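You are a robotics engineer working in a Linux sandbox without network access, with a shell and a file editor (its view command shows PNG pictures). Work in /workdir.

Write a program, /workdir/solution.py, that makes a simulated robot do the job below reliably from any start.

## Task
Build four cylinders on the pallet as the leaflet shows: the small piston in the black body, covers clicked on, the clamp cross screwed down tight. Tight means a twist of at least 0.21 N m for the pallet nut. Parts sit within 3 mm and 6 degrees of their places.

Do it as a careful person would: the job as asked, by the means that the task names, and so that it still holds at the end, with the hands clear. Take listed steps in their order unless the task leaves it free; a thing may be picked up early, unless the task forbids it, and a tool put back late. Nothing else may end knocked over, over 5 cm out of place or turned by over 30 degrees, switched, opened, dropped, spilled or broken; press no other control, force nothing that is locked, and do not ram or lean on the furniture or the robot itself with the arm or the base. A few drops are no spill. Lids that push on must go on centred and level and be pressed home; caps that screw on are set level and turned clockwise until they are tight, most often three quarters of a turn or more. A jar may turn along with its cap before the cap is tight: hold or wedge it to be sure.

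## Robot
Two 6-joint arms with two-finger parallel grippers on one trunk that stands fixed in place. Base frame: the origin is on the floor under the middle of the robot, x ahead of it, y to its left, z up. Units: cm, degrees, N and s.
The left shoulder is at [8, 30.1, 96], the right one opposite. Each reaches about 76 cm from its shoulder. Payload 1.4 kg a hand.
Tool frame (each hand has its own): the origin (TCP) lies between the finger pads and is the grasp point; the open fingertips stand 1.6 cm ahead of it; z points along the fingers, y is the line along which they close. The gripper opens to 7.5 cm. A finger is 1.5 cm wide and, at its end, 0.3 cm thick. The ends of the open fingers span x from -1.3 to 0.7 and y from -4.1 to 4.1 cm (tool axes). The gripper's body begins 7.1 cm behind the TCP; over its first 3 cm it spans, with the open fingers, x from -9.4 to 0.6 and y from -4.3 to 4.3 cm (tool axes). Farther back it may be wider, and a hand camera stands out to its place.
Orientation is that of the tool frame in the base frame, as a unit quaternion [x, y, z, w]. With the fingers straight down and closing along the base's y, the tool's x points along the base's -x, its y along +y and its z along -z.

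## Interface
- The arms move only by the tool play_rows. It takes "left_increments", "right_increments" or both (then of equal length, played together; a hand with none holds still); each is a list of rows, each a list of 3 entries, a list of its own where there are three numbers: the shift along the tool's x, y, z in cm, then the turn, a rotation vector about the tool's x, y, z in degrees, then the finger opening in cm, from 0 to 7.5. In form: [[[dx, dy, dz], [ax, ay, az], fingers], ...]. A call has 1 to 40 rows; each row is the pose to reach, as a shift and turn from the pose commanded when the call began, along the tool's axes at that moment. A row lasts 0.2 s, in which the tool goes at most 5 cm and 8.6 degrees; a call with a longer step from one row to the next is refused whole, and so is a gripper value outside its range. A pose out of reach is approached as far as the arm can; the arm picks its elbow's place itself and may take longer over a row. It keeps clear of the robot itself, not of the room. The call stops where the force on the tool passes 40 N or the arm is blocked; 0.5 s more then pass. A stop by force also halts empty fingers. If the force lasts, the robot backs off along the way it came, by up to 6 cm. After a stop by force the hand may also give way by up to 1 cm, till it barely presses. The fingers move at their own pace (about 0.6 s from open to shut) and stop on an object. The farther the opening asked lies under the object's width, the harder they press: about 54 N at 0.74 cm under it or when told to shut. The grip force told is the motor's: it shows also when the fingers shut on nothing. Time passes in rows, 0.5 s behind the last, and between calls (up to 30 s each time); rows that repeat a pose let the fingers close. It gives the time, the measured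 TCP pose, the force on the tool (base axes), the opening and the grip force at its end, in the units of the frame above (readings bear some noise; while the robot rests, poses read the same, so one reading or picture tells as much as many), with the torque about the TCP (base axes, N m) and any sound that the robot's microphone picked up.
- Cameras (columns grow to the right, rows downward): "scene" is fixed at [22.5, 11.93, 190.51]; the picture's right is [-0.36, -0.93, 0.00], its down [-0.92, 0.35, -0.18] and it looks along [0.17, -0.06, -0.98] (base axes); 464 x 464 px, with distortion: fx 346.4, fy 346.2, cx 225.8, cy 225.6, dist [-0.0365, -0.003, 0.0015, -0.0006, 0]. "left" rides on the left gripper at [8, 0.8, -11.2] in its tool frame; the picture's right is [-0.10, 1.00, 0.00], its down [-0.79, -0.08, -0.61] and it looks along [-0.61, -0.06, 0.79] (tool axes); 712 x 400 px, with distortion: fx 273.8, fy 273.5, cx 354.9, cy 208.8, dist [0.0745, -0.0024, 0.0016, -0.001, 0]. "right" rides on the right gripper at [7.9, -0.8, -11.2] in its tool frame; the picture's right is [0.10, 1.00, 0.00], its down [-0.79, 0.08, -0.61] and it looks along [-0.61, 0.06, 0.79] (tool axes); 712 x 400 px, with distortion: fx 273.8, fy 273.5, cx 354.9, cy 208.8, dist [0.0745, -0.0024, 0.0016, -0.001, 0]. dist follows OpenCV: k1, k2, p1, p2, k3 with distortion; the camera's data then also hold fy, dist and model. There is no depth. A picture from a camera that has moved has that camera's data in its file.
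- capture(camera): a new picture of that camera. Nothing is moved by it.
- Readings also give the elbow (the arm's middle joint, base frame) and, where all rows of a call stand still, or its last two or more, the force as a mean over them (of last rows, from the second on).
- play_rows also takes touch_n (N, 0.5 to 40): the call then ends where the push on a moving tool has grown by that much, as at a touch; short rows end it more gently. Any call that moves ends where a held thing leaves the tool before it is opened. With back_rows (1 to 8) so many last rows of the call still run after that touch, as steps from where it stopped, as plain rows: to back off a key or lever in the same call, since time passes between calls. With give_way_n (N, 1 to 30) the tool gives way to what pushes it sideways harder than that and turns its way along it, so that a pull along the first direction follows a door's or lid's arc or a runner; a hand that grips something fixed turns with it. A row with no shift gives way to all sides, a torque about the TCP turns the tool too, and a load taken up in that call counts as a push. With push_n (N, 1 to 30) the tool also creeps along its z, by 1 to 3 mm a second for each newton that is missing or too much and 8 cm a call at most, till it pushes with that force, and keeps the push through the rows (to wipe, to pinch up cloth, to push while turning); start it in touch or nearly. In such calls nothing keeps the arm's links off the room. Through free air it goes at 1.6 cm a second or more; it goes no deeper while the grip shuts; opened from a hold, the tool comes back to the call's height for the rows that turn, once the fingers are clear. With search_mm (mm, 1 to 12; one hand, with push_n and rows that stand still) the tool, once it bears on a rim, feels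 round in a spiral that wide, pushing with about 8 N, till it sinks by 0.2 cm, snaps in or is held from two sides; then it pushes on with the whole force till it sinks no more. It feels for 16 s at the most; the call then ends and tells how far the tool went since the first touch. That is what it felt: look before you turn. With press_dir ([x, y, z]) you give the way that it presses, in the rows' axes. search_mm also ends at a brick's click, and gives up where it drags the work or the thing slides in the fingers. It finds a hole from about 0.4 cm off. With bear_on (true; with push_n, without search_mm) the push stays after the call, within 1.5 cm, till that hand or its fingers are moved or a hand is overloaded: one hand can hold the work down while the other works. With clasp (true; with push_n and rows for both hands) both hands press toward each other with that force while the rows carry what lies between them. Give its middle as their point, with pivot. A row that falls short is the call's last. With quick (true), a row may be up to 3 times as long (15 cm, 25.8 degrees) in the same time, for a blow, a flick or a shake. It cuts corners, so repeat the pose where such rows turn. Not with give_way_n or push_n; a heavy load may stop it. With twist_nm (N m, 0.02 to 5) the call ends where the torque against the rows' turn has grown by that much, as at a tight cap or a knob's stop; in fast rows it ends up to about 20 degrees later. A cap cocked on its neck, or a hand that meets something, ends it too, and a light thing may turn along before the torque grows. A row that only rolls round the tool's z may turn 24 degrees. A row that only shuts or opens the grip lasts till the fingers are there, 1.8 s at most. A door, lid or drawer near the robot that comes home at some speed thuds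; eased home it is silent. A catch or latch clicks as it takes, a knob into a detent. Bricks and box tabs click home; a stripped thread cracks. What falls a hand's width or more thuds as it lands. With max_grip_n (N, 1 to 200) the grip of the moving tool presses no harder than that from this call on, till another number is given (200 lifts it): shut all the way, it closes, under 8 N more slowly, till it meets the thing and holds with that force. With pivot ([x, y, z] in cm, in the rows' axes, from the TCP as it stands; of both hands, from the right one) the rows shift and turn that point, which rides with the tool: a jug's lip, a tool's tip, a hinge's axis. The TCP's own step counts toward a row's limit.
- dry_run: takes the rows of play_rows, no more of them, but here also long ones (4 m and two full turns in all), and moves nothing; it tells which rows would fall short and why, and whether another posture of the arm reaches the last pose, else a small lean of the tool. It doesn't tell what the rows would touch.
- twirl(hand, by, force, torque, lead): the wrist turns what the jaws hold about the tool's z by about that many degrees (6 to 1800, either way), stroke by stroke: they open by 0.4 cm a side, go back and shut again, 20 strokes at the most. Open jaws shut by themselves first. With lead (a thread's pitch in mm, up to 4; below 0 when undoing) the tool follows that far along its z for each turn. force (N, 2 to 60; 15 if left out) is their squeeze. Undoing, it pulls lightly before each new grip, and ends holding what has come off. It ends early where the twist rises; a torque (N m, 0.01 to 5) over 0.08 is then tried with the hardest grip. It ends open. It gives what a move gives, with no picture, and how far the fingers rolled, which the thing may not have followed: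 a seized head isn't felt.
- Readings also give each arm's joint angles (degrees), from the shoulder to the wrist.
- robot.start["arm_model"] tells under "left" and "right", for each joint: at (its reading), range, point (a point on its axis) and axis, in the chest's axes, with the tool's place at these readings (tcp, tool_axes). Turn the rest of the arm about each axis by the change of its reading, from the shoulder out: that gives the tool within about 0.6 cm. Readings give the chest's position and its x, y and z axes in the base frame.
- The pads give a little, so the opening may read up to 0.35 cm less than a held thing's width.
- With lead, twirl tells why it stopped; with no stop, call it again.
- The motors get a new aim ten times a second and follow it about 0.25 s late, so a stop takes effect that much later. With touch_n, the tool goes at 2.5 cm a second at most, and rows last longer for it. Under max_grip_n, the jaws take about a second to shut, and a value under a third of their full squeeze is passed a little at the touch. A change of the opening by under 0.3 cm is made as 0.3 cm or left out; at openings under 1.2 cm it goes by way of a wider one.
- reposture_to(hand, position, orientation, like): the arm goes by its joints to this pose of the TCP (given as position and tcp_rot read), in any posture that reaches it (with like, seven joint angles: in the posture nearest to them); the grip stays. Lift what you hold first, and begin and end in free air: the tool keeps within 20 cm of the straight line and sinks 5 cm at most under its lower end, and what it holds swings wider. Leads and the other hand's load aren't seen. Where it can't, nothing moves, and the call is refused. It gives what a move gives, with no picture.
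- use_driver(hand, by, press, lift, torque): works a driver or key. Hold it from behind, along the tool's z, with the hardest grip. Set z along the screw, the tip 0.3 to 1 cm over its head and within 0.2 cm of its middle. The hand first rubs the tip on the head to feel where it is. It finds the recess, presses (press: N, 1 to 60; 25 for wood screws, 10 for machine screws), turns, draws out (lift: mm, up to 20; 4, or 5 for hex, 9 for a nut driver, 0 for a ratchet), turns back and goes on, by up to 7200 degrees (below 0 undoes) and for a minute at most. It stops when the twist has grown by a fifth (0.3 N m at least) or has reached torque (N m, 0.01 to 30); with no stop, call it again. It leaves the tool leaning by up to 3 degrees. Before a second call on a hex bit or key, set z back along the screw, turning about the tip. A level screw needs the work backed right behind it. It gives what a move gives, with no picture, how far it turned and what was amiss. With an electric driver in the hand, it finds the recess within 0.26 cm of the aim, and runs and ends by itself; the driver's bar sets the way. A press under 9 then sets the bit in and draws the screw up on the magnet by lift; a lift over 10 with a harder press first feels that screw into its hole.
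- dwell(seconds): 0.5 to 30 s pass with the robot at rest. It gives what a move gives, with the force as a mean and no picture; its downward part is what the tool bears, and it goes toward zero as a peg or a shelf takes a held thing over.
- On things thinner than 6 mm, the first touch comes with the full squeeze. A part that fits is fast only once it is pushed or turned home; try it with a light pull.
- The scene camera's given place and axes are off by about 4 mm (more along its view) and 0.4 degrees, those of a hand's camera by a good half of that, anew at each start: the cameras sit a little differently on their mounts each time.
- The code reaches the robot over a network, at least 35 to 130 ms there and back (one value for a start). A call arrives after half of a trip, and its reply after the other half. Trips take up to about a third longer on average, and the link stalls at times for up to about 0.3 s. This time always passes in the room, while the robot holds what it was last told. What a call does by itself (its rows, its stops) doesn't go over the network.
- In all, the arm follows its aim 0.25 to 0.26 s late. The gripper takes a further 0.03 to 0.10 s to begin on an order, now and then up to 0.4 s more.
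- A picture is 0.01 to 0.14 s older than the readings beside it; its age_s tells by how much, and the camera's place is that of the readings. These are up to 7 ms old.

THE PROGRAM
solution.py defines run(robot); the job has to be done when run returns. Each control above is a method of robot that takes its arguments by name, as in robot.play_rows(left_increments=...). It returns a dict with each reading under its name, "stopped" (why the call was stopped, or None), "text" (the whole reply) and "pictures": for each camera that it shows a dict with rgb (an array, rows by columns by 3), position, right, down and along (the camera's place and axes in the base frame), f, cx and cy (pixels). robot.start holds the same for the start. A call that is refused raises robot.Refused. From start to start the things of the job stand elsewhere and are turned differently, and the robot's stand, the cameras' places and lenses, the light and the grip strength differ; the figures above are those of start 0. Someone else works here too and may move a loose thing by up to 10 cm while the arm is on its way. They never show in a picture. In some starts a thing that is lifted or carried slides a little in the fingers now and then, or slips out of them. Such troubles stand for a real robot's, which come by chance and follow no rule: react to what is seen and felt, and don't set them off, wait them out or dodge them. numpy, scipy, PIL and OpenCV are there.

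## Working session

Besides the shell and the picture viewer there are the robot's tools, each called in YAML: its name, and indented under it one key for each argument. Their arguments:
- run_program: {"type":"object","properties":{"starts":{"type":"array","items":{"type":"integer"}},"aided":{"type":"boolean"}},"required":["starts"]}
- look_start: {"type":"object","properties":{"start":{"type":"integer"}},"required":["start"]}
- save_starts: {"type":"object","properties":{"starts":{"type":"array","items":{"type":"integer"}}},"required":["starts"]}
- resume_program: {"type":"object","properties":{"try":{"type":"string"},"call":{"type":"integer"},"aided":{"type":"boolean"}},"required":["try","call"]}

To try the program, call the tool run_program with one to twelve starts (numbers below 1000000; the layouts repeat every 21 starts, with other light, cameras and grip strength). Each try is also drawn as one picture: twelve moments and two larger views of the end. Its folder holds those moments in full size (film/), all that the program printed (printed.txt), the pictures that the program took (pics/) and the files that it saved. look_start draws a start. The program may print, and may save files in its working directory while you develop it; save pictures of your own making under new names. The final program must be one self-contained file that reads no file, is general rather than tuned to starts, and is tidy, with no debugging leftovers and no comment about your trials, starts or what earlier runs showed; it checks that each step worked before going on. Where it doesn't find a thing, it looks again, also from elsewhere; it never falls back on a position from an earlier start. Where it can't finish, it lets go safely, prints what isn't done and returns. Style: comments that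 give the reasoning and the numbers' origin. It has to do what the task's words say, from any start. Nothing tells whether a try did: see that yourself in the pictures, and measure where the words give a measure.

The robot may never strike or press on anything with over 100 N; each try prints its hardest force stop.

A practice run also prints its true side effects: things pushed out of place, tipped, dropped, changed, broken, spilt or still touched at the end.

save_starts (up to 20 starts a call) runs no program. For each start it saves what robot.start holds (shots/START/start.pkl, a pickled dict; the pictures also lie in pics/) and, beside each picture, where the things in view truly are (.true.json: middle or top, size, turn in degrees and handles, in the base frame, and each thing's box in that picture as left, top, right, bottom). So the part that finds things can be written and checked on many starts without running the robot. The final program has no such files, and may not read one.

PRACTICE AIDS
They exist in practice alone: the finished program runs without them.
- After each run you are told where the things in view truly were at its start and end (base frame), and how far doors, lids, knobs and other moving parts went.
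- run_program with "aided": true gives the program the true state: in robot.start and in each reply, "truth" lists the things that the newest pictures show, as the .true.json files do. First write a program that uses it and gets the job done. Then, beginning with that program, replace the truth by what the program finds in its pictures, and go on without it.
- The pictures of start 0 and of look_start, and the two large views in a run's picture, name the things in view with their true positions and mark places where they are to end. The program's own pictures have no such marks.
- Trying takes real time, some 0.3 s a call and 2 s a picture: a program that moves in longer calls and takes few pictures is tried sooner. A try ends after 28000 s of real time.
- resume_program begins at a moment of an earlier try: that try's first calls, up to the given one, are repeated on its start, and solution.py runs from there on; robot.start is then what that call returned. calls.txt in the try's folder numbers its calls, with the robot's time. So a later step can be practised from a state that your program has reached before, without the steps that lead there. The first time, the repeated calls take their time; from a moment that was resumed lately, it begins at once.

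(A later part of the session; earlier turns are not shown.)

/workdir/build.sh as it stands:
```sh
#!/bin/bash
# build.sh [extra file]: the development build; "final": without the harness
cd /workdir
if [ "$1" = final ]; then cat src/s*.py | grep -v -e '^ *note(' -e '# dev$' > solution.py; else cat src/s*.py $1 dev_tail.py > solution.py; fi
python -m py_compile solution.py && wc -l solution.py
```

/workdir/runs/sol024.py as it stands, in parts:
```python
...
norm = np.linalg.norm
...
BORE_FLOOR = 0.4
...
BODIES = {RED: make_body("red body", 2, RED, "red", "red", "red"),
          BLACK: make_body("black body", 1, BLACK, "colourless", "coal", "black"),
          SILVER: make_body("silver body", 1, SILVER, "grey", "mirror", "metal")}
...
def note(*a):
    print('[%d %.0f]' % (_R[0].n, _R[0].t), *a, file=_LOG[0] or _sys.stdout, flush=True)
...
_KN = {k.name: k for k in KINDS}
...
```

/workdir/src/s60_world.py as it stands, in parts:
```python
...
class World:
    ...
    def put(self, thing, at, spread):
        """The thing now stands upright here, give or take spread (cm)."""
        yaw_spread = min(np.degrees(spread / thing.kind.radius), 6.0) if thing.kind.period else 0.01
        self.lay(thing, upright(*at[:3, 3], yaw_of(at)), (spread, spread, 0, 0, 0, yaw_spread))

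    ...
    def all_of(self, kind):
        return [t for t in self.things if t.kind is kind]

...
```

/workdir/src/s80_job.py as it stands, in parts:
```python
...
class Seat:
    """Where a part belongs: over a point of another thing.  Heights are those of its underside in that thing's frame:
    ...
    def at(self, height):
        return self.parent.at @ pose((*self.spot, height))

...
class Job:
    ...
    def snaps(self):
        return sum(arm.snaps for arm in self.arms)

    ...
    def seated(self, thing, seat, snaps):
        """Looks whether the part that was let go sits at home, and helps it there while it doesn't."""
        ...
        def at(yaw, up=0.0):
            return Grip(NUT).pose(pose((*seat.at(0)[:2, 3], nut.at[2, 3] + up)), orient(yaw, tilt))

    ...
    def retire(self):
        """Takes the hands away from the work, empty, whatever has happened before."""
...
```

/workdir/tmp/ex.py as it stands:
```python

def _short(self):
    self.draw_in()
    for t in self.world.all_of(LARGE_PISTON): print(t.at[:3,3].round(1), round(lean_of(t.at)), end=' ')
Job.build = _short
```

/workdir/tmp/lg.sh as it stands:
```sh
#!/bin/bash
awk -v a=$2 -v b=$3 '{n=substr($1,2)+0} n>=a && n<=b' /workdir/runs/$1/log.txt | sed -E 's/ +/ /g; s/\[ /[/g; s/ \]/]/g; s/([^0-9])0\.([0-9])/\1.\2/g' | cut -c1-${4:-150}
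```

```bash
cd /workdir && tmp/lg.sh 023_start74 255 272 200; ls runs/023_start74/state runs/023_start73/state; tmp/lg.sh 023_start73 260 272 200; cat src/s70_arm.py
```

```text
[256 283] drift .3115997314453125
[256 283] hold share .85/54 surprise .6 loose [.02 0. .06 .01 -.15 -0.] used [0. -.02 .03 -.01 -.08 0.]
[256 283] look shift [.01 -.03 .01] [.01 -.05 -.06] *smallp:.85/54 basepl:.98/144 pallet:.91/327 largep:.88/42 redbod:.99/37 redbod:.88/47 clampc:.98/49 blackb:.75/48 silver:.81/39 largep:.72/27
[257 284] r 2 rows [54.16 -6.67 85.05] lag [.02 0. .01] F [.9 .3 .2] T [.01 .02 -.01] w .86 
[258 286] r 2 rows [53.93 -6.75 83.83] lag [.11 .02 .35] F [2.5 .5 -.9] T [-.01 .03 .02] w .86 
[259 286] hold share .78/54 surprise .5 loose [-0. -.02 .05 -.13 .12 -0.] used [-.01 -.02 .03 -.07 .05 0.]
[259 286] look shift [-0. -.02 -.02] [.03 -.03 -.04] *smallp:.78/54 basepl:.98/150 pallet:.92/376 largep:.81/42 redbod:.99/59 redbod:.84/47 clampc:.97/64 blackb:.77/56 silver:.88/40 largep:.62/23
[260 287] r 1 rows [53.88 -6.8 83.7] lag [.25 .08 .45] F [1.1 1. -.3] T [.01 .03 -.04] w .86 
[261 288] r 1 rows [53.98 -6.83 83.69] lag [.24 .16 .21] F [.7 1.1 0.] T [0. -.02 0.] w .86 
[261 288] m4 [-.04 -.09 .22]
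[262 289] r 3 rows [54.25 -6.61 83.14] lag [-0. -.01 -.27] F [.2 .4 -.6] T [-.01 .02 0.] w .86 
[262 289] down to 2.1999999999999997 [.23 .12 .49]
[262 289] wiggle .4917098044554109
[263 293] r 16 rows [53.72 -6.75 82.08] lag [-.27 -.19 -.02] F [-2.6 -2.7 -.5] T [.01 -.04 -.02] w .86 
[264 294] r 4 rows [54.07 -6.86 82.09] lag [.18 .24 .82] F [-.7 -.5 -.8] T [.01 -.01 -.03] w .86 
[264 294] down to 2.1999999999999997 [.05 -.13 -.56]
[265 296] r 6 rows [54.17 -6.6 81.37] lag [.08 -.01 -.29] F [-.6 -1.1 1.7] T [-.01 .01 -.01] w .86 
[265 296] down to .4 [.15 .13 .52]
[266 297] r 1 rows [54.23 -6.54 81.07] lag [.02 -.08 0.] F [.5 -.1 -.2] T [.01 .03 .02] w 2.05 
[267 299] r 5 rows [54.45 -6.47 84.69] lag [.01 .05 .16] F [-2.2 -.6 -.4] T [.06 -.03 -.02] w 2.05 
[268 299] look shift [0. -.01 .02] [-.02 -.02 .01] basepl:.98/138 pallet:.92/335 largep:.86/42 spring:.91/10 redbod:1.00/37 redbod:.86/48 clampc:.94/48 blackb:.80/62 silver:.83/41 largep:.54/34 smallp
[269 302] r 9 rows [49.81 -13.07 88.63] lag [.06 -.08 .38] F [.7 .7 -.7] T [.02 -.02 0.] w 7.46 
[270 302] look shift [-.09 .03 -.05] [-.1 .04 .09] basepl:.97/195 pallet:.89/325 cover:.98/48 largep:.82/30 spring:.87/12 redbod:.92/37 redbod:.83/36 clampc:.88/143 blackb:.72/41 silver:.76/6 largep:.
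[271 305] r 10 rows [46.4 -5.91 88.57] lag [-.03 -.04 .44] F [1.8 -.5 .2] T [.02 .01 0.] w 7.46 
[272 305] look shift [-.03 -.08 -.04] [-.06 .04 -.06] basepl:.98/204 pallet:.91/387 largep:.84/43 spring:.99/11 redbod:.93/44 redbod:.81/20 clampc:.97/170 blackb:.73/41 silver:.88/29 largep:.52/18 nut
[272 305] NOT SEEN small piston
runs/023_start73/state:
103.pkl
129.pkl
150.pkl
179.pkl
203.pkl
223.pkl
40.pkl
73.pkl

runs/023_start74/state:
115.pkl
144.pkl
167.pkl
207.pkl
230.pkl
49.pkl
80.pkl
[260 290] r 3 rows [54.67 -6.44 84.86] lag [-.03 .05 -0.] F [.1 -.5 -.3] T [.01 .02 0.] w .0 
[261 290] look shift [.02 -.07 -0.] [-.03 .02 -.03] basepl:.94/185 pallet:.90/408 cover:.83/41 redbod:.83/23 redbod:.78/64 blackb:.78/44 largep:.90/13 clampc:.93/135 cover:.92/36 smallp:.59/32 largep:
[262 292] r 3 rows [54.64 -6.3 83.98] lag [-.05 -.06 -.22] F [-5.8 -2.9 .8] T [-.03 .01 .03] w .0 
[263 293] r 2 rows [54.68 -6.44 83.33] lag [-.12 -.02 -.38] F [.3 -.6 1.] T [-.03 .04 0.] w .0 
[264 294] r 2 rows [54.67 -6.38 82.63] lag [-.18 -.05 -.34] F [5.9 3.1 -.4] T [-.02 .03 -.02] w .0 
[265 298] r 16 rows [53.87 -6.66 80.69] lag [-0. -.04 .07] F [5.6 3.1 -.2] T [-.01 .06 -.03] w .0 
[266 299] r 3 rows [54.06 -6.76 80.08] lag [-1.25 -.54 -1.12] F [3. 1.8 -.2] T [0. -.01 .05] w .0 
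[266 299] pressed 7 [-.55 -.36 -2.28]
[267 300] r 2 rows [53.92 -6.74 80.45] lag [-.05 .04 .3] F [-2.8 -1.1 -.6] T [.02 .02 -.01] w .0 
[268 301] r 3 rows [53.77 -6.97 83.1] lag [-.02 .18 .01] F [-8.3 -3.5 0.] T [.02 -.01 0.] w .0 
[269 301] look shift [-.02 .07 0.] [.02 -.01 .05] basepl:.96/215 pallet:.93/367 cover:.76/41 redbod:.92/17 redbod:.81/63 blackb:.75/33 clampc:.92/165 cover:.75/39 smallp:.60/30 largep:.13/52 silver:.9
[270 305] r 10 rows [50.01 -13.11 88.76] lag [-.06 0. .23] F [1.9 .8 .5] T [-.04 -.03 -.02] w 7.5 
[271 305] look shift [-.03 .07 -.05] [-.01 -.01 .09] basepl:.97/176 pallet:.76/294 cover:.76/21 redbod:.81/31 redbod:.85/40 blackb:.67/23 largep:.69/13 clampc:.98/170 smallp:.36/26 nut:.93/31 largep:.
[272 308] r 10 rows [46.5 -5.94 88.87] lag [-.04 .02 .13] F [1. 1.8 .2] T [.01 -.01 .01] w 7.5 
# ---------------------------------------------------------------- moving an arm


class Trouble(Exception):
    """A step didn't work out; the text says how."""


class Dropped(Trouble):
    """The part has left the fingers."""


class Hopeless(Trouble):
    """Trying again wouldn't help."""


OUT_OF_REACH = "out of reach"
# The joints' stiffness (N m per radian), from pressing the fingertips on the bench.
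STIFFNESS = np.array([80.0, 80.0, 80.0, 10.0, 10.0, 10.0])
STEADY_PICTURES = 14


def between(a, b, share):
    return pose(a[:3, 3] + share * (b - a)[:3, 3], a[:3, :3] @ turn(share * turn_of(inv(a) @ b)))


def rows_needed(a, b, length, angle=8.2):
    return int(max(1, np.ceil(norm((b - a)[:3, 3]) / length), np.ceil(norm(turn_of(inv(a) @ b)) / angle)))


def line(a, b, length, angle=8.2):
    count = rows_needed(a, b, length, angle)
    return [between(a, b, (k + 1) / count) for k in range(count)]


class Arm:
    """One arm.  Poses are true ones unless they are called readings; the aim is the reading last commanded."""

    def __init__(self, robot, world, name):
        self.robot, self.world, self.name, self.side = robot, world, name, 1 if name == "left" else -1
        self.take(robot.start)
        self.aim, self.opening, self.trim, self.halted = self.reading, 7.5, np.zeros(6), False
        self.snaps, self.checks = 0, STEADY_PICTURES
        self.eye = world.add_eye(self.side, inv(self.reading) @ Picture(robot.start["pictures"][name]).read)
        self.errors = self.eye.errors

    def take(self, reply):
        def read(what):
            return np.array(reply[f"{self.name}_{what}"], float)

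        self.reading = pose(read("position"), Rotation.from_quat(read("tcp_rot")).as_matrix())
        self.force, self.torque, self.width = read("contact_force"), read("wrist_torque"), float(read("gripper_width"))
        self.text = reply["text"]

    def tool(self):
        return self.errors.true(self.reading)

    def strain(self, poses):
        """For tool poses: the wrist's distance from the shoulder, and how far the joints are from their stops."""
        offsets, front, back = self.errors.parts(joints_for(self.side, self.reading)[0], self.errors.values)
        q, stretch = joints_for(self.side, inv(front) @ poses @ inv(back))
        q = q - offsets
        return stretch, np.minimum(q - JOINT_LOW, JOINT_HIGH - q).min(-1)

    def play(self, readings, opening=None, **options):
        """Commands one reading per row.  Returns why the arm stopped early, or None."""
        self.opening = self.opening if opening is None else float(np.clip(opening, 0, 7.5))
        readings = [within_ranges(self.side, at) for at in readings]
        # A row may be 5 cm and 8.6 degrees long.
        readings = [at for a, b in zip([self.aim] + readings[:-1], readings) for at in line(a, b, 4.9, 8.5)]
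        for first in range(0, len(readings), 40):
            steps = [step_of(inv(self.aim) @ at) for at in readings[first:first + 40]]
            rows = [[step[:3].tolist(), step[3:].tolist(), self.opening] for step in steps]
            try:
                reply = self.robot.play_rows(**{self.name + "_increments": rows}, **options)
            except self.robot.Refused as refusal:
                raise Trouble(f"a move was refused: {refusal}")
            self.take(reply)
            self.aim, self.eye.opening = readings[first + len(rows) - 1], self.width
            self.snaps += bool(re.search("heard.*(snap|click)", self.text))
            # A row that falls short ends the call too.
            stopped = reply["stopped"] or (OUT_OF_REACH if OUT_OF_REACH in self.text else None)
            if stopped:
                self.aim, self.trim, self.halted = self.reading, np.zeros(6), True
            if self.eye.load and self.opening == 0 and self.width < self.eye.girth - 0.6:
                raise Dropped(f"the {self.eye.load.kind.name} left the fingers")
            if stopped:
                return stopped
        return None

    def grip(self, opening, **options):
        self.play([self.aim], opening, **options)

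    def trimmed(self, reading):
        """The command for a reading.  A nearly straight arm keeps its stretch, since the least change swings the elbow,
        and friction then throws the hand up or down."""
        at = pose(reading[:3, 3] + self.trim[:3], turn(self.trim[3:]) @ reading[:3, :3])
        wanted, stretch = joints_for(self.side, np.array([reading, at]))[1]
        return moved(at, (wanted - stretch) * (wanted > 51.3) * self.outward(at))

    def outward(self, at):
        return unit((at[:3, 3] - root_of(self.side)) * [1, 1, 0])

    def go(self, at, length=1.0, learn=1.0, opening=None, **options):
        """A straight, short move.  Friction holds each joint some 0.3 degrees off its command; what that leaves over
        (or the share of it in learn) is added to the next commands."""
        reading = self.errors.read(at)
        stopped = self.play(line(self.aim, self.trimmed(reading), length, 6.0), opening, **options)
        if not stopped:
            self.learn(reading, learn)
        return stopped

    def learn(self, reading, share):
        left_over = turn_of(reading @ inv(self.reading))
        self.trim[:3] = np.clip(self.trim[:3] + share * (reading - self.reading)[:3, 3], -1.6, 1.6)
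        self.trim[3:] = np.clip(self.trim[3:] + 0.7 * share * left_over * (abs(left_over) > 0.3), -2.5, 2.5)

    def settle(self, at, level, height, tries=4, length=0.6):
        """Goes there, and again till the tool is within level of the place and within height of its height."""
        for _ in range(tries):
            miss = (self.tool() - at)[:3, 3]
            if norm(miss[:2]) < level and abs(miss[2]) < height and norm(turn_of(inv(at) @ self.tool())) < 0.8:
                break
            if self.go(at, length):
                raise Trouble(f"the {self.name} hand met something")

    def straining(self, reading, force):
        """The command that makes the soft joints push with this force (N, base axes) while the tool is held at a reading."""
        q = joints_for(self.side, reading)[0]
        slopes = [(tool_for(self.side, q + 0.1 * e) - tool_for(self.side, q))[:3, 3] / 100 / np.radians(0.1) for e in np.eye(6)]
        return tool_for(self.side, q + np.degrees(np.array(slopes) @ force / STIFFNESS))

    def pushing(self, at, force):
        return self.trimmed(self.straining(self.errors.read(at), force))

    def pressing(self, at, force):
        """The command for a firm push downward.  The robot stops where its soft wrist is bent by 9 degrees, which takes
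        1.6 N m.  So the push leans till its line passes within 5 cm of the wrist."""
        reach = (at - joint_frames(self.side, joints_for(self.side, at)[0])[3])[:3, 3]
        lever = reach * [1, 1, 0]
        return self.pushing(at, force * (unit(lever) * max(0, norm(lever) - 5) / -reach[2] - UP))

    def wiggle(self, at):
        """Presses down with 3 N and circles twice with up to 0.8 N, which frees the joints from their friction and lets
        a part find its chamfer.  A command that merely lies lower would push outward nearly as hard as down."""
        sizes = np.r_[np.linspace(0.2, 0.8, 6), [0.8] * 8, 0.5, 0.2]
        return self.play([self.pushing(at, turn(UP * 360 / 7 * k)[:, 0] * size - UP * min(3, 1 + k)) for k, size in enumerate(sizes)])

    def rise(self, by):
        """Straight up.  A stop leaves the robot's own command known to a centimetre only; in free air the tool shows it."""
        self.go(self.within_reach(moved(self.tool(), UP * by)), 0.9, learn=0)
        if self.halted:
            self.aim, self.halted = self.reading, False

    def within_reach(self, at, stretch=51.1):
        """The pose, drawn toward the shoulder if need be."""
        for _ in range(4):
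            at = moved(at, min(0, stretch - self.strain(at)[0]) * self.outward(at))
        return at

    def travel(self, goal, room, opening=None):
        """A long move through free air.  Where a row falls short, the rest of the way is planned anew."""
        heavy = bool(self.eye.load) and self.eye.load.kind is PALLET
        for _ in range(3):
            rows = self.route(goal, room, opening)
            stopped = self.play([self.straining(at, UP * PALLET_WEIGHT) for at in rows] if heavy else rows, opening)
            if stopped != OUT_OF_REACH:
                break
        if stopped:
            raise Trouble(f"the {self.name} hand was stopped on its way: {stopped}")
        if self.halted:
            self.aim, self.halted = self.reading, False
        self.trim = np.r_[(self.aim - self.reading)[:3, 3], turn_of(self.aim @ inv(self.reading)) * heavy]

    def route(self, goal, room, opening):
        """Straight up, across by the joints as low as the things allow, and straight down to the goal."""
        start = self.tool()
        points = hand_points(max(self.width, opening or 0))
        if self.eye.load:
            points = np.r_[points, load_points(self.eye.load.kind, self.eye.hold)]
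        # A part may have been moved unseen, so nothing passes lower than the tallest of them (4.6 cm) and 1 cm more.
        lowest = max(max(min(at[2, 3], 88.0), at[2, 3] + TABLE_Z + 5.6 - carry(at, points[:, :3])[:, 2].min()) for at in (start, goal))
        for height in np.arange(lowest, 104, 1.0):
            ends = [self.within_reach(moved(at, UP * max(0, height - at[2, 3]))) for at in (start, goal)]
            q0, q1 = [joints_for(self.side, self.errors.read(at))[0] for at in ends]
            across = np.array([tool_for(self.side, q0 + share * (q1 - q0)) for share in np.linspace(0, 1, 31)])
            true = np.array([self.errors.true(across[0]) @ inv(across[0]), self.errors.true(across[-1]) @ inv(across[-1])])
            path = [between(*true, share) @ at for share, at in zip(np.linspace(0, 1, 31), across)]
            # On the move the tool strays from its command by up to a centimetre.
            if room.clearance(np.array(path), points, 1.2).min() > 1.5:
                break
        else:
            raise Trouble("there is no free way for the hand")
        # The first and the last row are short, to start and end gently.
        pace = np.cumsum([0] + [max(norm((b - a)[:3, 3]) / (3.6 if self.eye.load else 4.5), norm(turn_of(inv(a) @ b)) / 7.8)
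                                for a, b in zip(across[:-1], across[1:])])
        marks = np.r_[0.4, np.linspace(0.4, pace[-1] - 0.4, int(pace[-1] + 0.2) + 1)[1:], pace[-1]] if pace[-1] > 1 else pace[-1:]
        last = self.errors.read(goal)
        up = line(self.aim, across[0], 2.0) if ends[0][2, 3] > start[2, 3] + 0.3 else []
        over = [tool_for(self.side, q0 + share * (q1 - q0)) for share in np.interp(marks, pace, np.linspace(0, 1, 31))]
        down = line(across[-1], last, 1.6) if ends[1][2, 3] > goal[2, 3] + 0.05 else []
        rows = up + over + down
        return rows + rows[-1:]

    def capture(self):
        return self.robot.capture(camera=self.name)["pictures"][self.name]

    def picture(self):
        """A picture and its reading.  After a move the wrist may tremble for a second, which throws a picture off by degrees
        though the readings hardly show it.  So each is checked against a second one, till enough in a row have been steady."""
        data = self.capture()
        for _ in range(5 if self.checks > 0 else 0):
            before, data = data, self.capture()
            note("    drift", drift(before, data))
            if drift(before, data) < 1.0:
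                break
            self.checks = STEADY_PICTURES
            self.play([self.aim] * 2)
            data = self.capture()
        self.checks -= 1
        return data, self.reading

    def look(self, scatter=None):
        """A picture, taken into what is known.  One that doesn't fit is taken again; if the fixed things still don't show
        where they should, the arm's errors are greater than was thought."""
        for attempt in range(3):
            view = self.world.open_view(self.eye, *self.picture())
            self.world.learn(view, scatter)
            if not view.astray(fixed=attempt > 0) or attempt == 2:
                return view
            self.checks = max(self.checks, 2)
            self.play([self.aim] * 2)
            if attempt:
                self.world.unsettle(self.eye)
```

```bash
cd /workdir && cat src/s60_world.py
```

```text
# ---------------------------------------------------------------- what is where


class Thing:
    def __init__(self, kind, at, slot):
        self.kind, self.at, self.slot = kind, at, slot
        # How often in a row it hasn't shown where it should, and how bright its walls have looked.
        self.placed, self.misses, self.shades = False, 0, []


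class Eye:
    """A hand's camera: its mount as given and as found, and the errors of the arm that carries it."""

    def __init__(self, side, given_mount, slot):
        self.errors, self.slot = Errors(side), slot
        self.given_mount = self.mount = given_mount
        self.gain, self.opening = None, 7.5
        # The thing in the fingers and its width there.  Its pose in the tool frame: now, when it last slid, and at first.
        self.load = self.girth = self.hold = self.taken = self.first = None

    def hold_doubt(self, spread):
        """A covariance for steps of the load in its own frame, from their spread at the pads: level along the pads, across
        them, and up.  Every part is gripped by a round wall, so it turns about its own axis as easily as between the pads."""
        tool = inv(self.taken)
        across = unit(tool[:3, 1] * [1, 1, 0])
        pads = pose(carry(tool, PAD), np.c_[np.cross(across, UP), across, UP])
        slopes = np.array([step_of(pads @ step_pose(0.01 * e) @ inv(pads)) * 100 for e in np.eye(6)]).T
        return slopes * np.square(spread) @ slopes.T + np.diag([0, 0, 0, 0, 0, spread[4] ** 2])


class View:
    """What one picture told: per thing its pose, the share of its edges that were found, and how many there were."""

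    def __init__(self, picture, eye, read):
        self.picture, self.eye, self.read = picture, eye, read
        self.poses, self.shares, self.counts = {}, {}, {}

    def camera(self, values=None):
        return self.eye.errors.true(self.read, values) @ self.eye.mount

    def hand(self):
        eye = self.eye
        return hand_solids(inv(eye.mount), eye.opening) + ([(eye.load.kind.shape, inv(eye.mount) @ eye.hold)] if eye.load else [])

    def shows(self, thing):
        return self.shares.get(thing, 0) >= least_share(thing.kind) and self.counts[thing] >= 4

    def astray(self, fixed):
        """Whether things are well in view, and yet none of them fits.  With fixed, only those count that can't have moved."""
        seen = [t for t, count in self.counts.items() if count > 30 and t is not self.eye.load
                and (t.placed and t.kind in (BASE, PALLET, CROSS) or not fixed)]
        return bool(seen) and not any(self.shows(t) for t in seen)


def least_share(kind):
    """The share of its edges that a thing shows where it truly is.  Bare metal shows fewer."""
    return 0.45 if kind in (SPRING, BODIES[SILVER], *PISTONS) else 0.55


def convincing(kind, share, count):
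    """Whether a fit is good enough to tell a part that wasn't known to be there."""
    return share >= least_share(kind) + 0.2 and count >= (6 if kind is SPRING else 12)


class World:
    """A Kalman filter over both arms' errors and the poses of all things, fed by the hands' pictures."""

    # What a single picture gets wrong about a thing however many edges it shows: cm and degrees.
    SCATTER = np.array([0.025, 0.025, 0.025, 0.15, 0.15, 0.15])
    # How well a part's pose at the pads is known when it has been taken, and when it may have slid between them.
    FIRM, LOOSE = (0.06, 0.05, 0.06, 0.4, 0.8, 0.4), (0.15, 0.06, 0.4, 0.6, 4.0, 0.6)

    def __init__(self):
        self.doubt = np.diag(np.tile(Errors.SPREAD, 2) ** 2)
        self.eyes, self.things = [], []
        # For each kind, the places that a part of it has gone from; and the kinds of those that have only just fallen.
        self.gone, self.dropped = {}, []
        # The kind and the place, for each time that a hand has come for a part in vain.
        self.in_vain = []
        # The middles of 1 cm cells over all that the arms reach, and which of them have been seen as bare wood.
        self.cells = np.stack(np.meshgrid(np.arange(15.0, 90), np.arange(-70.0, 80), indexing="ij"), -1)
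        self.bare = np.zeros(self.cells.shape[:2], bool)
        self.safe = self.bare.copy()

    def mark_safe(self):
        """Seen from outside, the bench's wooden side passes for more of its top.  So nothing is put down except between
        places where things have stood."""
        sides = ConvexHull(np.concatenate([columns_of(t)[:, :2] for t in self.things])).equations
        self.safe = (self.cells @ sides[:, :2].T + sides[:, 2] < 0).all(-1)

    def add_eye(self, side, given_mount):
        self.eyes.append(Eye(side, given_mount, len(self.eyes) * len(Errors.SPREAD)))
        return self.eyes[-1]

    def add(self, kind, at):
        """A part that has been found.  It is a missing one, if it lies where that stood or there would be too many otherwise."""
        lost = sorted((t for t in self.all_of(kind) if t.misses), key=lambda t: norm(t.at[:2, 3] - at[:2, 3]))
        if lost and (norm(lost[0].at[:2, 3] - at[:2, 3]) < 2 * kind.radius or len(self.all_of(kind)) >= kind.count):
            self.things.remove(lost[0])
        self.things.append(Thing(kind, at, len(self.doubt)))
        self.doubt = np.pad(self.doubt, (0, 6))
        return self.things[-1]

    def lay(self, thing, at, spread=(0.4, 0.4, 0.4, 5, 5, 5)):
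        """The thing is now at this pose, give or take these shifts and turns along and about the base's axes."""
        own = slice(thing.slot, thing.slot + 6)
        self.doubt[own] = self.doubt[:, own] = 0
        self.doubt[own, own] = np.diag(spread) ** 2
        thing.at, thing.misses = at, 0

    def put(self, thing, at, spread):
        """The thing now stands upright here, give or take spread (cm)."""
        yaw_spread = min(np.degrees(spread / thing.kind.radius), 6.0) if thing.kind.period else 0.01
        self.lay(thing, upright(*at[:3, 3], yaw_of(at)), (spread, spread, 0, 0, 0, yaw_spread))

    def forget(self, thing):
        self.things.remove(thing)
        self.gone.setdefault(thing.kind, []).append(thing.at[:2, 3])

    def drop(self, thing):
        self.forget(thing)
        self.dropped.append(thing.kind)

    def unsettle(self, eye):
        """The hand may be far from where it is thought to be, in this posture."""
        local = np.arange(len(Errors.SPREAD))[Errors.LOCAL] + eye.slot
        self.doubt[local, local] += np.repeat([0.6, 1.5], 3) ** 2

    def stir(self, thing, spread):
        """The thing has been touched, and may have moved by that much."""
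        self.doubt[[thing.slot, thing.slot + 1], [thing.slot, thing.slot + 1]] += spread ** 2

    def scatter(self, thing):
        return self.SCATTER * (4 if thing.kind is SPRING else 1)

    def standing(self):
        return [t for t in self.things if all(t is not eye.load for eye in self.eyes)]

    def all_of(self, kind):
        return [t for t in self.things if t.kind is kind]

    def placed(self, kind):
        return sum(t.placed for t in self.all_of(kind))

    def shunned(self, kind):
        """The places where a hand has come in vain again and again.  Something else looks like such a part there."""
        places = [place for other, place in self.in_vain if other is kind]
        return [a for a in places if sum(norm(a - b) < 2 for b in places) > 3]

    def open_view(self, eye, data, reading):
        """The camera's place is reckoned from the tool's reading, since it is by that reading that the hand is steered."""
        view = View(Picture(data, eye.gain), eye, reading)
        eye.gain = view.picture.gain
        errors = eye.errors
        q = joints_for(errors.side, view.read)[0]
        kept = errors.fading(q)
        local = np.arange(len(Errors.SPREAD))[Errors.LOCAL] + eye.slot
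        errors.values[Errors.LOCAL] *= kept
        errors.posture = q
        self.doubt[local] *= kept
        self.doubt[:, local] *= kept
        self.doubt[local, local] += (1 - kept ** 2) * Errors.SPREAD[Errors.LOCAL] ** 2
        return view

    def in_view(self, view):
        to_camera = inv(view.camera())
        found = []
        for thing in self.standing():
            middle = carry(to_camera @ thing.at, UP * thing.kind.height / 2)
            corners = carry(to_camera @ thing.at, np.r_[ring(thing.kind.radius, 0, 6), [UP * thing.kind.height]])
            if norm(middle) < 55 and (view.picture.inside(view.picture.project(corners), 0) & (corners[:, 2] > 3)).any():
                found.append(thing)
        return found

    def background(self, view, without=()):
        to_camera = inv(view.camera())
        return ([(t.kind.shape, to_camera @ t.at) for t in self.in_view(view) if t not in without and not t.misses]
                + [(TABLE, to_camera @ pose(UP * TABLE_Z))])

    def fit(self, view, things, scatter):
        """Fits the things to the view.  Returns the fit, and its unknowns' slopes and covariance."""
        eye, camera = view.eye, view.camera()
        to_camera, values = inv(camera), eye.errors.values
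        slopes = np.zeros((6 + 6 * len(things), len(self.doubt)))
        for k, e in enumerate(np.eye(len(values))):
            slopes[:6, eye.slot + k] = step_of(inv(view.camera(values + 0.01 * e)) @ camera) * 100
        for i, thing in enumerate(things):
            slopes[6 + 6 * i:12 + 6 * i, thing.slot:thing.slot + 6] = block_diag(thing.at[:3, :3].T, thing.at[:3, :3].T)
        spread = [[0.02] * 3 + [0.04] * 3] + [scatter.get(t, self.scatter(t)) for t in things]
        doubt = slopes @ self.doubt @ slopes.T + np.diag(np.concatenate(spread) ** 2)
        solids = [(t.kind.shape, to_camera @ t.at) for t in things]
        # The first search along each edge reaches over two standard deviations of where the things show.
        shifts = [np.sqrt(np.trace(doubt[:3, :3]) + np.trace(doubt[6 + 6 * i:9 + 6 * i, 6 + 6 * i:9 + 6 * i])) / norm(at[:3, 3])
                  for i, (_, at) in enumerate(solids)]
        pixels = 1.2 * view.picture.focal[0] * (max(shifts, default=0) + np.radians(np.sqrt(np.trace(doubt[3:6, 3:6]))))
        reaches = [r for r in (13, 8, 5) if r < 1.6 * pixels] + [4, 2]
        fit = Fit(view.picture, solids, doubt, self.background(view, things), view.hand(), reaches, int(min(pixels, 40)) if pixels > 8 else 0)
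        return fit, slopes, doubt

    def fit_load(self, view):
        """Finds where the part sits in the fingers.  Its place on the bench told its distance from the camera better
        than its size does, so that is kept unless the picture shows that it has slid."""
        eye = view.eye
        loose, firm = eye.hold_doubt(self.LOOSE), eye.hold_doubt(self.FIRM)
        down = inv(view.camera())[:3, :3] @ -UP
        fit = None
        # A part slides the way its weight pulls it, by up to a centimetre at a time, and may turn meanwhile; its axis
        # stays midway between the fingers.  Such a fit is believed only where it shows clearly more edges.  A spring
        # shows too few for that, and each of its turns looks like its end.
        slides = np.arange(0, 1.4 if eye.girth == eye.load.kind.width else 2.8, 0.45)
        yaws = sorted(range(-20, 21, 4), key=abs) if eye.load.kind.period else (0,)
        guesses = [(slide, yaw, (5, 3, 2) if slide else (8, 5, 3, 2)) for yaw in yaws for slide in slides]
        for slide, yaw, reaches in [(0, 0, (4, 2))] + guesses:
            if yaw and needed > 0.8:
                break
            first = moved(inv(eye.mount) @ eye.taken @ upright(0, 0, 0, yaw), slide * down)
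            other = Fit(view.picture, [(eye.load.kind.close_up, first)], block_diag(1e-6 * np.eye(6), loose), self.background(view),
                        hand_solids(inv(eye.mount), eye.opening), reaches)
            centred = abs(carry(eye.mount @ other.poses[0], np.outer((0, 3), UP))[:, 1]).max() < 0.3
            if fit is None:
                fit, start, needed = other, eye.taken, max(other.shares[0] + 0.08, 0.65)
            elif centred and other.shares[0] > needed and other.counts[0] > 32:
                fit, start, needed = other, eye.mount @ first, other.shares[0]
            if needed > 0.95 or eye.load.kind is SPRING:
                break
        view.shares[eye.load], view.counts[eye.load] = fit.shares[0], fit.counts[0]
        view.load_fit = fit  # dev
        if not view.shows(eye.load):
            return
        own = inv(fit.doubt[6:, 6:])
        noise = inv(own - 0.999 * inv(loose))
        seen = noise @ own @ fit.state[6:]
        noise += np.diag(self.scatter(eye.load) ** 2)
        surprise = seen @ np.linalg.solve(firm + noise, seen)
        slid = surprise > 16 and fit.shares[0] > 0.65 and fit.counts[0] > 32 or not np.allclose(start, eye.taken)
        doubt = loose if slid else firm
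        eye.hold = start @ step_pose(doubt @ np.linalg.solve(doubt + noise, seen))
        note("    hold", "share %.2f/%d" % (fit.shares[0], fit.counts[0]), "surprise %.1f" % surprise, "loose", fit.state[6:], "used", step_of(inv(eye.taken) @ eye.hold))
        if slid:
            eye.taken = eye.hold

    def learn(self, view, scatter=None):
        """Fits all that the view should show, and takes what fits into the filter."""
        eye = view.eye
        if eye.load:
            self.fit_load(view)
        # A spring inside its body shows too little of itself.
        things = tried = [t for t in self.in_view(view) if not (t.placed and t.kind is SPRING)]
        for _ in range(3):
            if not things:
                break
            fit, slopes, doubt = self.fit(view, things, scatter or {})
            for thing, share, count in zip(things, fit.shares, fit.counts):
                view.shares[thing], view.counts[thing] = share, count
            # A thing that doesn't fit has been moved, or is hidden by something unknown; it mustn't pull the rest.
            wrong = [t for t in things if view.counts[t] >= 4 and not view.shows(t)]
            if not wrong:
                self.update(view, things, fit, slopes, doubt)
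                break
            things = [t for t in things if t not in wrong]
        for thing in tried:
            if view.counts[thing] >= 4:
                thing.misses = 0 if view.shows(thing) or thing.placed else thing.misses + 1
            if view.shows(thing) and not thing.placed:
                self.judge_shades(view, thing)

    def shade(self, view, at, radius, heights):
        """How bright an upright round wall looks against the wood: a list of one number, or of none if it is hidden."""
        camera = view.camera()
        facing = np.degrees(np.arctan2(*carry(inv(at), camera[:3, 3])[1::-1]))
        points = carry(inv(camera) @ at, np.concatenate([ring(radius, z, 7, facing - 55, facing + 55) for z in heights]))
        pixels = view.picture.project(points)
        seen = view.picture.inside(pixels) & (cast(self.background(view) + view.hand(), points / points[:, 2:])[0] > points[:, 2] - 0.3)
        if seen.sum() < 6:
            return []
        return [np.median(view.picture.sample(view.picture.rgb, pixels[seen, None]).sum(-1)) / COLOUR[WOOD].sum()]

    def judge_shades(self, view, thing):
        """Black or silver: that tells two bodies apart, and the pallet's ends.  All views have a say."""
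        if thing.kind in (BODIES[BLACK], BODIES[SILVER]):
            thing.shades += self.shade(view, thing.at, 1.98, (1.2, 2.4))
            if thing.shades:
                thing.kind = BODIES[BLACK if np.median(thing.shades) < BLACK_WALL else SILVER]
        elif thing.kind is PALLET:
            thing.shades += [(shade - BLACK_RING) * (1 if stuff == SILVER else -1) for spot, stuff in NESTS if stuff != RED
                             for shade in self.shade(view, thing.at @ pose((*spot, 0)), 2.45, (1.1, 1.3))]
            if sum(thing.shades) < 0:
                thing.at, thing.shades = thing.at @ upright(0, 0, 0, 180), [-shade for shade in thing.shades]

    def judge_pins(self, view, base):
        """Only its pins tell the base plate's ends apart.  Returns how many more edges speak for its yaw than against."""
        at, doubt = inv(view.camera()) @ view.poses[base], np.diag(np.repeat([0.01, 0.01, 0.03, 0.1], 3) ** 2)
        room = self.background(view, [base]) + [(BARE_PLATE, at)]
        fits = [Fit(view.picture, [(PIN_PAIR, at @ upright(0, 0, 0, yaw))], doubt, room, view.hand(), (2, 2)) for yaw in (0, 180)]
        return (fits[0].shares[0] - fits[1].shares[0]) * min(fit.counts[0] for fit in fits)

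    def update(self, view, things, fit, slopes, doubt):
        eye = view.eye
        gain = self.doubt @ slopes.T @ inv(doubt)
        self.doubt -= gain @ (doubt - fit.doubt) @ gain.T
        self.doubt = (self.doubt + self.doubt.T) / 2
        change = gain @ fit.state
        # The errors act on the camera's pose not quite linearly; a second step makes up for that.
        own = slice(eye.slot, eye.slot + len(Errors.SPREAD))
        camera = view.camera()
        left_over = slopes[:6] @ change - step_of(inv(view.camera(eye.errors.values + change[own])) @ camera)
        change[own] += Errors.SPREAD ** 2 * (slopes[:6, own].T @ np.linalg.solve(slopes[:6, own] * Errors.SPREAD ** 2 @ slopes[:6, own].T, left_over))
        for other in self.eyes:
            other.errors.values += change[other.slot:other.slot + len(Errors.SPREAD)]
        for thing in self.things:
            step = change[thing.slot:thing.slot + 6]
            thing.at = pose(thing.at[:3, 3] + step[:3], turn(step[3:]) @ thing.at[:3, :3])
        camera = view.camera()
        for thing, at in zip(things, fit.poses):
            view.poses[thing] = camera @ at
        view.fit = fit  # dev

    def confirm(self, view, kind, at, without=()):
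        """Fits one part by itself near a pose.  Returns the share of its edges found, their number and its pose."""
        camera = view.camera()
        to_camera = inv(camera)
        room = self.background(view, without)
        # While the arm's errors are little known, the bench top's height and slope in the picture are so too.
        own = slice(view.eye.slot, view.eye.slot + 6)
        loose = np.sqrt(np.diag(self.doubt)[own] / Errors.SPREAD[:6] ** 2)[3:5].max()
        doubt = np.diag(np.r_[[0.01] * 6, 0.5, 0.5, 0.05 + 1.5 * loose, [0.2 + 4 * loose] * 2, 5.0 if kind.period else 0.01] ** 2)
        tries = []
        for yaw in (0, 180) if kind.period == 360 else (0,):
            fit = Fit(view.picture, [(kind.shape, to_camera @ at @ upright(0, 0, 0, yaw))], doubt, room, view.hand(),
                      reaches=(13, 8, 5, 3, 2) if kind.period else (4, 3, 2))
            tries.append((fit.shares[0], fit.counts[0], camera @ fit.poses[0]))
        return max(tries, key=lambda found: found[0])

    def discover(self, view, kinds):
        """Adds the standing parts of these kinds that the view shows and that aren't known yet, and drops those that are gone."""
        camera = view.camera()
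        to_camera = inv(camera)
        search = Search(view.picture, camera, self.background(view)[:-1] + view.hand())
        for thing in [t for t in self.standing() if t.misses]:
            _, _, radius, top = thing.kind.columns[0]
            if all(search.wood_at(carry(thing.at, ring(0.6 * radius, 0, 6))[:, :2], height).all() for height in (0, top)):
                self.forget(thing)
        new = []
        for kind in kinds:
            for at, score in search.places(kind):
                if score < (0.85 if kind is SPRING else 0.6) or any(norm(at[:2, 3] - place) < 3 for place in self.shunned(kind)):
                    continue
                share, count, at = self.confirm(view, kind, at)
                # What seems to stand inside a known thing is that thing, seen from elsewhere.
                apart = all(norm((t.at - at)[:2, 3]) > max(t.kind.columns[0, 2], kind.columns[0, 2]) + 0.7 for t in self.standing() if not t.misses)
                if convincing(kind, share, count) and apart:
                    new.append(self.add(kind, at))
                    self.put(new[-1], pose((*at[:2, 3], TABLE_Z), at[:3, :3]), 2.0 if kind is BASE else 0.4)
                    search.explain([(kind.shape, to_camera @ at)])
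                    self.things = [t for t in self.things if not (t.misses and norm(t.at[:2, 3] - at[:2, 3]) < kind.width / 2 + 1)]
        note("looked for", [k.name for k in kinds] if len(kinds) < 9 else "all", "new", [(t.kind.name, t.at[:2, 3]) for t in new])
        near = norm(self.cells - camera[:2, 3], axis=-1) < 3.1 * (camera[2, 3] - TABLE_Z)
        self.bare[near] |= search.wood_at(self.cells[near])
        return new

    def loose_search(self, view, kind, without=()):
        return LooseSearch(view.picture, view.camera(), self.background(view, without), view.hand(), kind)

    def on_bench(self, places):
        """Those of the places where wood or the base plate has been seen, or that lie in a small gap between such."""
        base = self.all_of(BASE)[0]
        plate = (abs((self.cells - base.at[:2, 3]) @ base.at[:2, :2]) < [10, 7.2]).all(-1)
        bench = cv2.morphologyEx(np.pad(self.bare | plate, 9).astype(np.uint8), cv2.MORPH_CLOSE, np.ones((13, 13)))
        i, j = np.rint(places[:, :2] - self.cells[0, 0] + 9).astype(int).clip(0, np.array(bench.shape) - 1).T
        return places[bench[i, j] > 0]

    def discover_fallen(self, searches, kind, middle, reach, seats=(), guesses=(), checked=()):
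        """The pose in which a part that may have fallen fits the pictures best, or None.  It is near one of the seats or
        guesses, or within reach of middle and not at a place that has been checked.  In its seat, metal mirrors the body."""
        grid = self.on_bench(searches[0].grid(kind, middle, reach))
        for place in [*checked, *self.shunned(kind)]:
            grid = grid[norm(grid[:, :2] - place, axis=1) > 3]
        columns = np.concatenate([columns_of(t) for t in self.standing() if t.placed])
        fits = [LooseFit(searches, kind, at) for at in loose_poses(searches, kind, grid, columns)[:60 + 15 * len(searches)]]
        fits += [LooseFit(searches, kind, at, landing_spread(at)) for at in [*seats, *guesses]]
        fits = [fit for fit in fits if convincing(kind, fit.share, fit.count) and kind.lowest(fit.at) > TABLE_Z - 0.7]
        fits.sort(key=LooseFit.merit, reverse=True)
        best = next((fit for fit in fits if any(norm((fit.at - at)[:3, 3]) < 0.4 for at in seats) or has_colours(searches, kind, fit.at)), None)
        if not best:
            return None
        if kind in BODIES.values():
            # Turned end for end a body has the same outline; only its bore tells which way it lies.
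            twin = LooseFit(searches, kind, best.at @ pose(UP * BODY_TOP, turn([180, 0, 0])), (0.03, 0.5))
            best = max(best, twin, key=lambda fit: fit.inner if fit.count else -np.inf)
        note("    loose", len(fits), best.share, best.count, best.inner)
        if kind is SPRING and len(searches) > 1:
            ways = [np.eye(3)] + [turn(UP * yaw) @ turn([0, 90, 0]) for yaw in range(0, 180, 6)]
            poses = [pose(carry(best.at, UP * 0.75), axes) @ pose(-UP * 0.75) for axes in ways]
            ratios = [np.divide(*sum(search.coils(at) for search in searches)) for at in poses]
            note("    coils", ratios[0], max(ratios))
            return poses[np.argmax(ratios)] if max(ratios) > 1.4 else None
        return best.at
```

```bash
cd /workdir && cat > tmp/ex_pist.py <<'EOF'
def after(job):
    w = job.world
    for a in job.arms:
        a.aim, a.opening = a.reading, a.width
    job.parked = {job.arms[0]}
    kind = _KN[KIND]
    thing = min(w.all_of(kind), key=lambda t: norm(t.at[:2, 3] - FROM))
    body = min([t for t in w.things if t.kind in BODIES.values()], key=lambda t: norm(t.at[:2, 3] - TO))
    seat = Seat(kind, body, (0, 0), BORE_FLOOR, 2.8, slack=0.8)
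    w.put(thing, seat.at(seat.home), 0.1); thing.placed = True
    for _ in range(3):
        ok = job.seated(thing, seat, job.snaps())
        note("SEATED", ok)
        break
    print("seated", ok)
    job.retire()
EOF
(echo "RESUME='/workdir/runs/023_start74/state/230.pkl'; KIND='small piston'; FROM=(43.19,-34.73); TO=(54.24,-6.63)"; cat tmp/ex_pist.py) > tmp/ex.py; ./build.sh tmp/ex.py; grep -n '"small piston"\|"large piston"' src/*.py
```

```text
2771 solution.py
src/s30_parts.py:154:LARGE_PISTON = make_piston("large piston", 3, BLACK, 1.245, STEEL, ("black or seal", "metal"),
src/s30_parts.py:156:SMALL_PISTON = make_piston("small piston", 1, BRASS, 0.94, BRASS, ("brass or seal", "brass or seal"),
```

resume_program:
  try: "023_start74"
  call: 268

```text
start 74: the program ran to its end; ended at 344 s after 40 calls; force stops 0; side effects: none; picture: runs/025_start74/film.png
truly, at the start (base frame, cm): cylinder pallet middle [56.7, 20.2, 78.0], turned -85.0 degrees; cylinder body middle [58.8, 34.7, 75.6], turned 11.0 degrees; large piston middle [57.3, 8.7, 76.3], turned -3.0 degrees; return spring middle [37.9, -47.9, 74.8], turned 140.0 degrees; cylinder body middle [37.1, 0.2, 75.6], turned 163.0 degrees; small piston middle [44.9, -34.9, 76.3], turned 90.0 degrees; return spring middle [65.1, 1.4, 74.8], turned -42.0 degrees; cylinder body middle [32.6, 13.4, 75.6], turned -37.0 degrees; large piston middle [39.7, -43.2, 76.3], turned 124.0 degrees; return spring middle [33.4, -18.4, 74.8], turned 95.0 degrees; cylinder body middle [43.0, 31.5, 75.6], turned 122.0 degrees; large piston middle [42.4, 12.3, 76.3], turned 34.0 degrees; return spring middle [56.8, -43.3, 74.8], turned -118.0 degrees; clamp cross middle [57.6, -22.0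, 75.1], turned 88.0 degrees; cylinder cover middle [34.5, -8.4, 74.7], turned 129.0 degrees; cylinder cover middle [34.1, 27.5, 74.7], turned 170.0 degrees
truly, at the end (base frame, cm): cylinder pallet middle [51.5, -3.0, 79.0], turned -90.0 degrees; cylinder body middle [54.9, 0.3, 77.4], turned -78.0 degrees; large piston middle [57.3, 8.7, 76.3], turned -3.0 degrees; return spring middle [37.9, -47.9, 74.8], turned 140.0 degrees; cylinder body middle [54.8, -6.5, 77.4], turned 100.0 degrees; small piston middle [54.8, -6.5, 78.5], turned 124.0 degrees; return spring middle [65.1, 1.4, 74.8], turned -42.0 degrees; cylinder body middle [48.0, 0.4, 77.4], turned -42.0 degrees; large piston middle [39.7, -43.2, 76.3], turned 124.0 degrees; return spring middle [33.4, -18.4, 74.8], turned 95.0 degrees; cylinder body middle [48.0, -6.4, 77.4], turned 118.0 degrees; large piston middle [54.9, 0.3, 78.5], turned 30.0 degrees; return spring middle [56.8, -43.3, 74.8], turned -118.0 degrees; clamp cross middle [57.6, -22.0, 75.1], turned 88.0 degrees; cylinder cover middle [34.5, -8.4, 74.7], turned 129.0 degrees; cylinder cover middle [34.1, 27.5, 74.7], turned 170.0 degrees
seated True
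real 45 cpu 7
```

```bash
cd /workdir && cp solution.py runs/sol025.py; tmp/lg.sh 025_start74 0 60 220
```

```text
[5 300] drift .26606494188308716
[5 300] look shift [-.01 -.02 .01] [-.04 -.13 -.01] basepl:.99/138 pallet:.92/335 largep:.86/42 spring:.97/10 redbod:1.00/37 redbod:.91/48 clampc:.94/48 blackb:.80/63 silver:.81/41 largep:.54/34 smallp:.44/43
[6 304] r 10 rows [52.72 -9.72 87.28] lag [-0. -.17 .21] F [2.6 1.4 -.6] T [-.04 .02 -.02] w 7.46 
[8 304] drift .30470502376556396
[8 304] look shift [-.07 .09 -.01] [-.1 -.02 .05] basepl:.97/144 pallet:.91/363 largep:.99/20 spring:.94/10 redbod:.95/49 redbod:.90/38 cover:1.00/26 blackb:.68/49 silver:.92/25 largep:.81/21 smallp:.24/33
[9 307] r 8 rows [51.59 -7.79 87.36] lag [.01 -.08 .11] F [-.4 -.7 -.3] T [-.01 .02 .02] w 7.46 
[11 307] drift .2334883064031601
[11 307] look shift [.07 -.12 .04] [.05 -.01 -.08] basepl:.96/151 pallet:.83/345 largep:.81/38 spring:.94/13 redbod:.91/53 redbod:.86/38 clampc:.96/81 blackb:.74/50 silver:.86/34 largep:.60/19 smallp:.39/33
[12 311] r 8 rows [50.81 -5.67 87.2] lag [-.04 -.03 .29] F [3. 2.4 .6] T [-.04 .05 0.] w 7.46 
[14 311] drift .809813380241394
[14 311] look shift [-0. -0. -.08] [-.05 .08 -.01] basepl:.96/117 pallet:.89/274 largep:.83/49 spring:.94/14 redbod:.90/45 redbod:.88/48 clampc:.96/198 blackb:.68/53 silver:.89/26 largep:.70/35 nut:.76/29 smallp:.06/34
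[14 311] STANCE .8152173913043478 92.0 14.779508080471285
[14 311] stands small piston [.06 .08 .2] lean 14.8
[14 311] HOP small piston [54.29 -6.54] right cost .3 tilt 20 yaw 25 Grip lean 15 to 0 [54.22 -6.63 76.35] True
[15 317] r 10 rows [53.3 -7.15 85.93] lag [-.12 -.13 -.55] F [.6 .3 1.1] T [-.03 -.01 -.03] w 2.75 
[17 317] drift .36532387137413025
[17 317] look shift [.08 .11 .12] [0. -.09 .07] basepl:.99/74 pallet:.89/265 largep:.82/38 spring:.90/14 redbod:.90/44 clampc:.95/18 blackb:.84/62 silver:.90/39 largep:.58/14 smallp:.73/37
[17 317] gap 1.9575199 miss [.19 .24 5.13]
[18 319] r 4 rows [53.17 -7.22 81.25] lag [-.1 -.19 -.4] F [-1.2 -.5 .7] T [.03 .01 -.02] w 2.75 
[19 320] r 1 rows [53.1 -7.36 80.72] lag [-.02 -.11 -.2] F [-1.1 -.8 .4] T [.01 .03 -.02] w 2.75 
[20 320] r 1 rows [53.11 -7.32 80.76] lag [.05 -.06 -.05] F [-.3 -.5 -1.1] T [-.02 -.01 -.04] w 2.75 
[21 321] r 1 rows [53.39 -7.2 81.12] lag [-.14 -.15 -.27] F [-.1 -.2 -1.7] T [.05 -.02 -.03] w 2.75 
[22 322] r 1 rows [53.32 -7.21 81.01] lag [-.27 -.23 -.36] F [3.6 1.5 -.4] T [-.03 .05 .01] w 2.75 
[24 322] drift .3526204228401184
[24 322] look shift [.02 -.01 -.04] [-.1 -.03 -.11] basepl:.86/115 pallet:.92/414 largep:.78/32 spring:1.00/5 redbod:.95/96 redbod:.92/47 clampc:.92/73 blackb:.75/53 silver:.90/45 largep:.76/10 smallp:.95/37
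[24 322] gap 1.9575199 miss [.18 .07 .02]
[25 324] r 1 rows [53.07 -7.34 80.65] lag [-.19 -.17 -.06] F [2.6 1.2 .6] T [-.05 .04 0.] w 2.75 
[26 324] r 1 rows [53.04 -7.31 80.68] lag [-.06 -.14 .21] F [0. .3 -1.2] T [-.02 -.05 0.] w 2.75 
[27 325] r 1 rows [53.04 -7.28 80.79] lag [.06 -.14 .39] F [-.3 -.5 -.5] T [-.01 -.03 -.06] w 2.75 
[28 326] r 1 rows [53.2 -7.2 80.97] lag [.02 -.22 .36] F [-.3 -.2 .1] T [.02 0. .02] w 2.75 
[29 327] r 1 rows [53.22 -7.25 81.08] lag [0. -.17 .24] F [2.7 .1 -.9] T [.04 0. .03] w .86 
[29 327] taken small piston width .86 off [.29 -.01 .94]
[30 329] r 5 rows [54.19 -6.69 81.73] lag [.01 -.17 -.19] F [-4.5 -2.7 -.2] T [.05 .05 .03] w .86 
[31 330] r 1 rows [54.22 -6.73 81.78] lag [-.02 -.13 -.29] F [-.3 .3 -.6] T [.02 .03 -.02] w .86 
[31 330] down to 0 [.04 -.08 .6]
[31 330] wiggle .5985427220057744
[32 334] r 16 rows [54.13 -6.73 81.09] lag [-.78 -.48 -.36] F [3.7 2.1 -.7] T [0. -.08 0.] w .86 
[33 335] r 4 rows [54.24 -6.81 81.41] lag [-.04 -.05 .09] F [6. 3.3 -.4] T [0. .02 -.05] w .86 
[33 335] down to 0 [.06 -.16 .23]
[34 336] r 1 rows [54.19 -6.84 81.36] lag [.01 -.02 .14] F [-5.7 -3.2 -.7] T [.04 -.08 -.03] w 1.95 
[35 338] r 5 rows [54.09 -6.96 85.04] lag [.11 -.1 .18] F [-1.3 -.2 .1] T [-.01 -.03 .02] w 1.95 
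[37 338] drift .23450881242752075
[37 338] look shift [-.05 .1 0.] [-.02 -.03 .09] basepl:.98/148 pallet:.90/339 largep:.88/42 spring:.83/8 redbod:.99/44 redbod:.86/47 clampc:.94/52 blackb:.71/60 silver:.90/39 largep:.76/28 smallp:.64/40
[37 338] stands small piston [.01 -.02 -.07] lean .1
[37 338] SEATED True
[38 340] r 1 rows [54.06 -6.85 85.09] lag [.09 -.11 .13] F [1.8 1.2 -.5] T [.01 0. -.03] w 2.56 
[39 341] r 4 rows [53.99 -7.02 88.44] lag [.09 -.03 .01] F [-4.7 -2.3 -.3] T [-.04 -.04 -.02] w 2.56 
[40 344] r 13 rows [33.18 -42.4 97.09] lag [.01 -.29 -.09] F [1.3 .4 -.3] T [-.01 -.03 -.02] w 2.56 
```

```bash
cd /workdir && (echo "RESUME='/workdir/runs/023_start73/state/223.pkl'; KIND='large piston'; FROM=(49.55,-42.77); TO=(54.18,-6.62)"; cat tmp/ex_pist.py) > tmp/ex.py; ./build.sh tmp/ex.py; cp solution.py runs/sol026.py
```

```text
2771 solution.py
```

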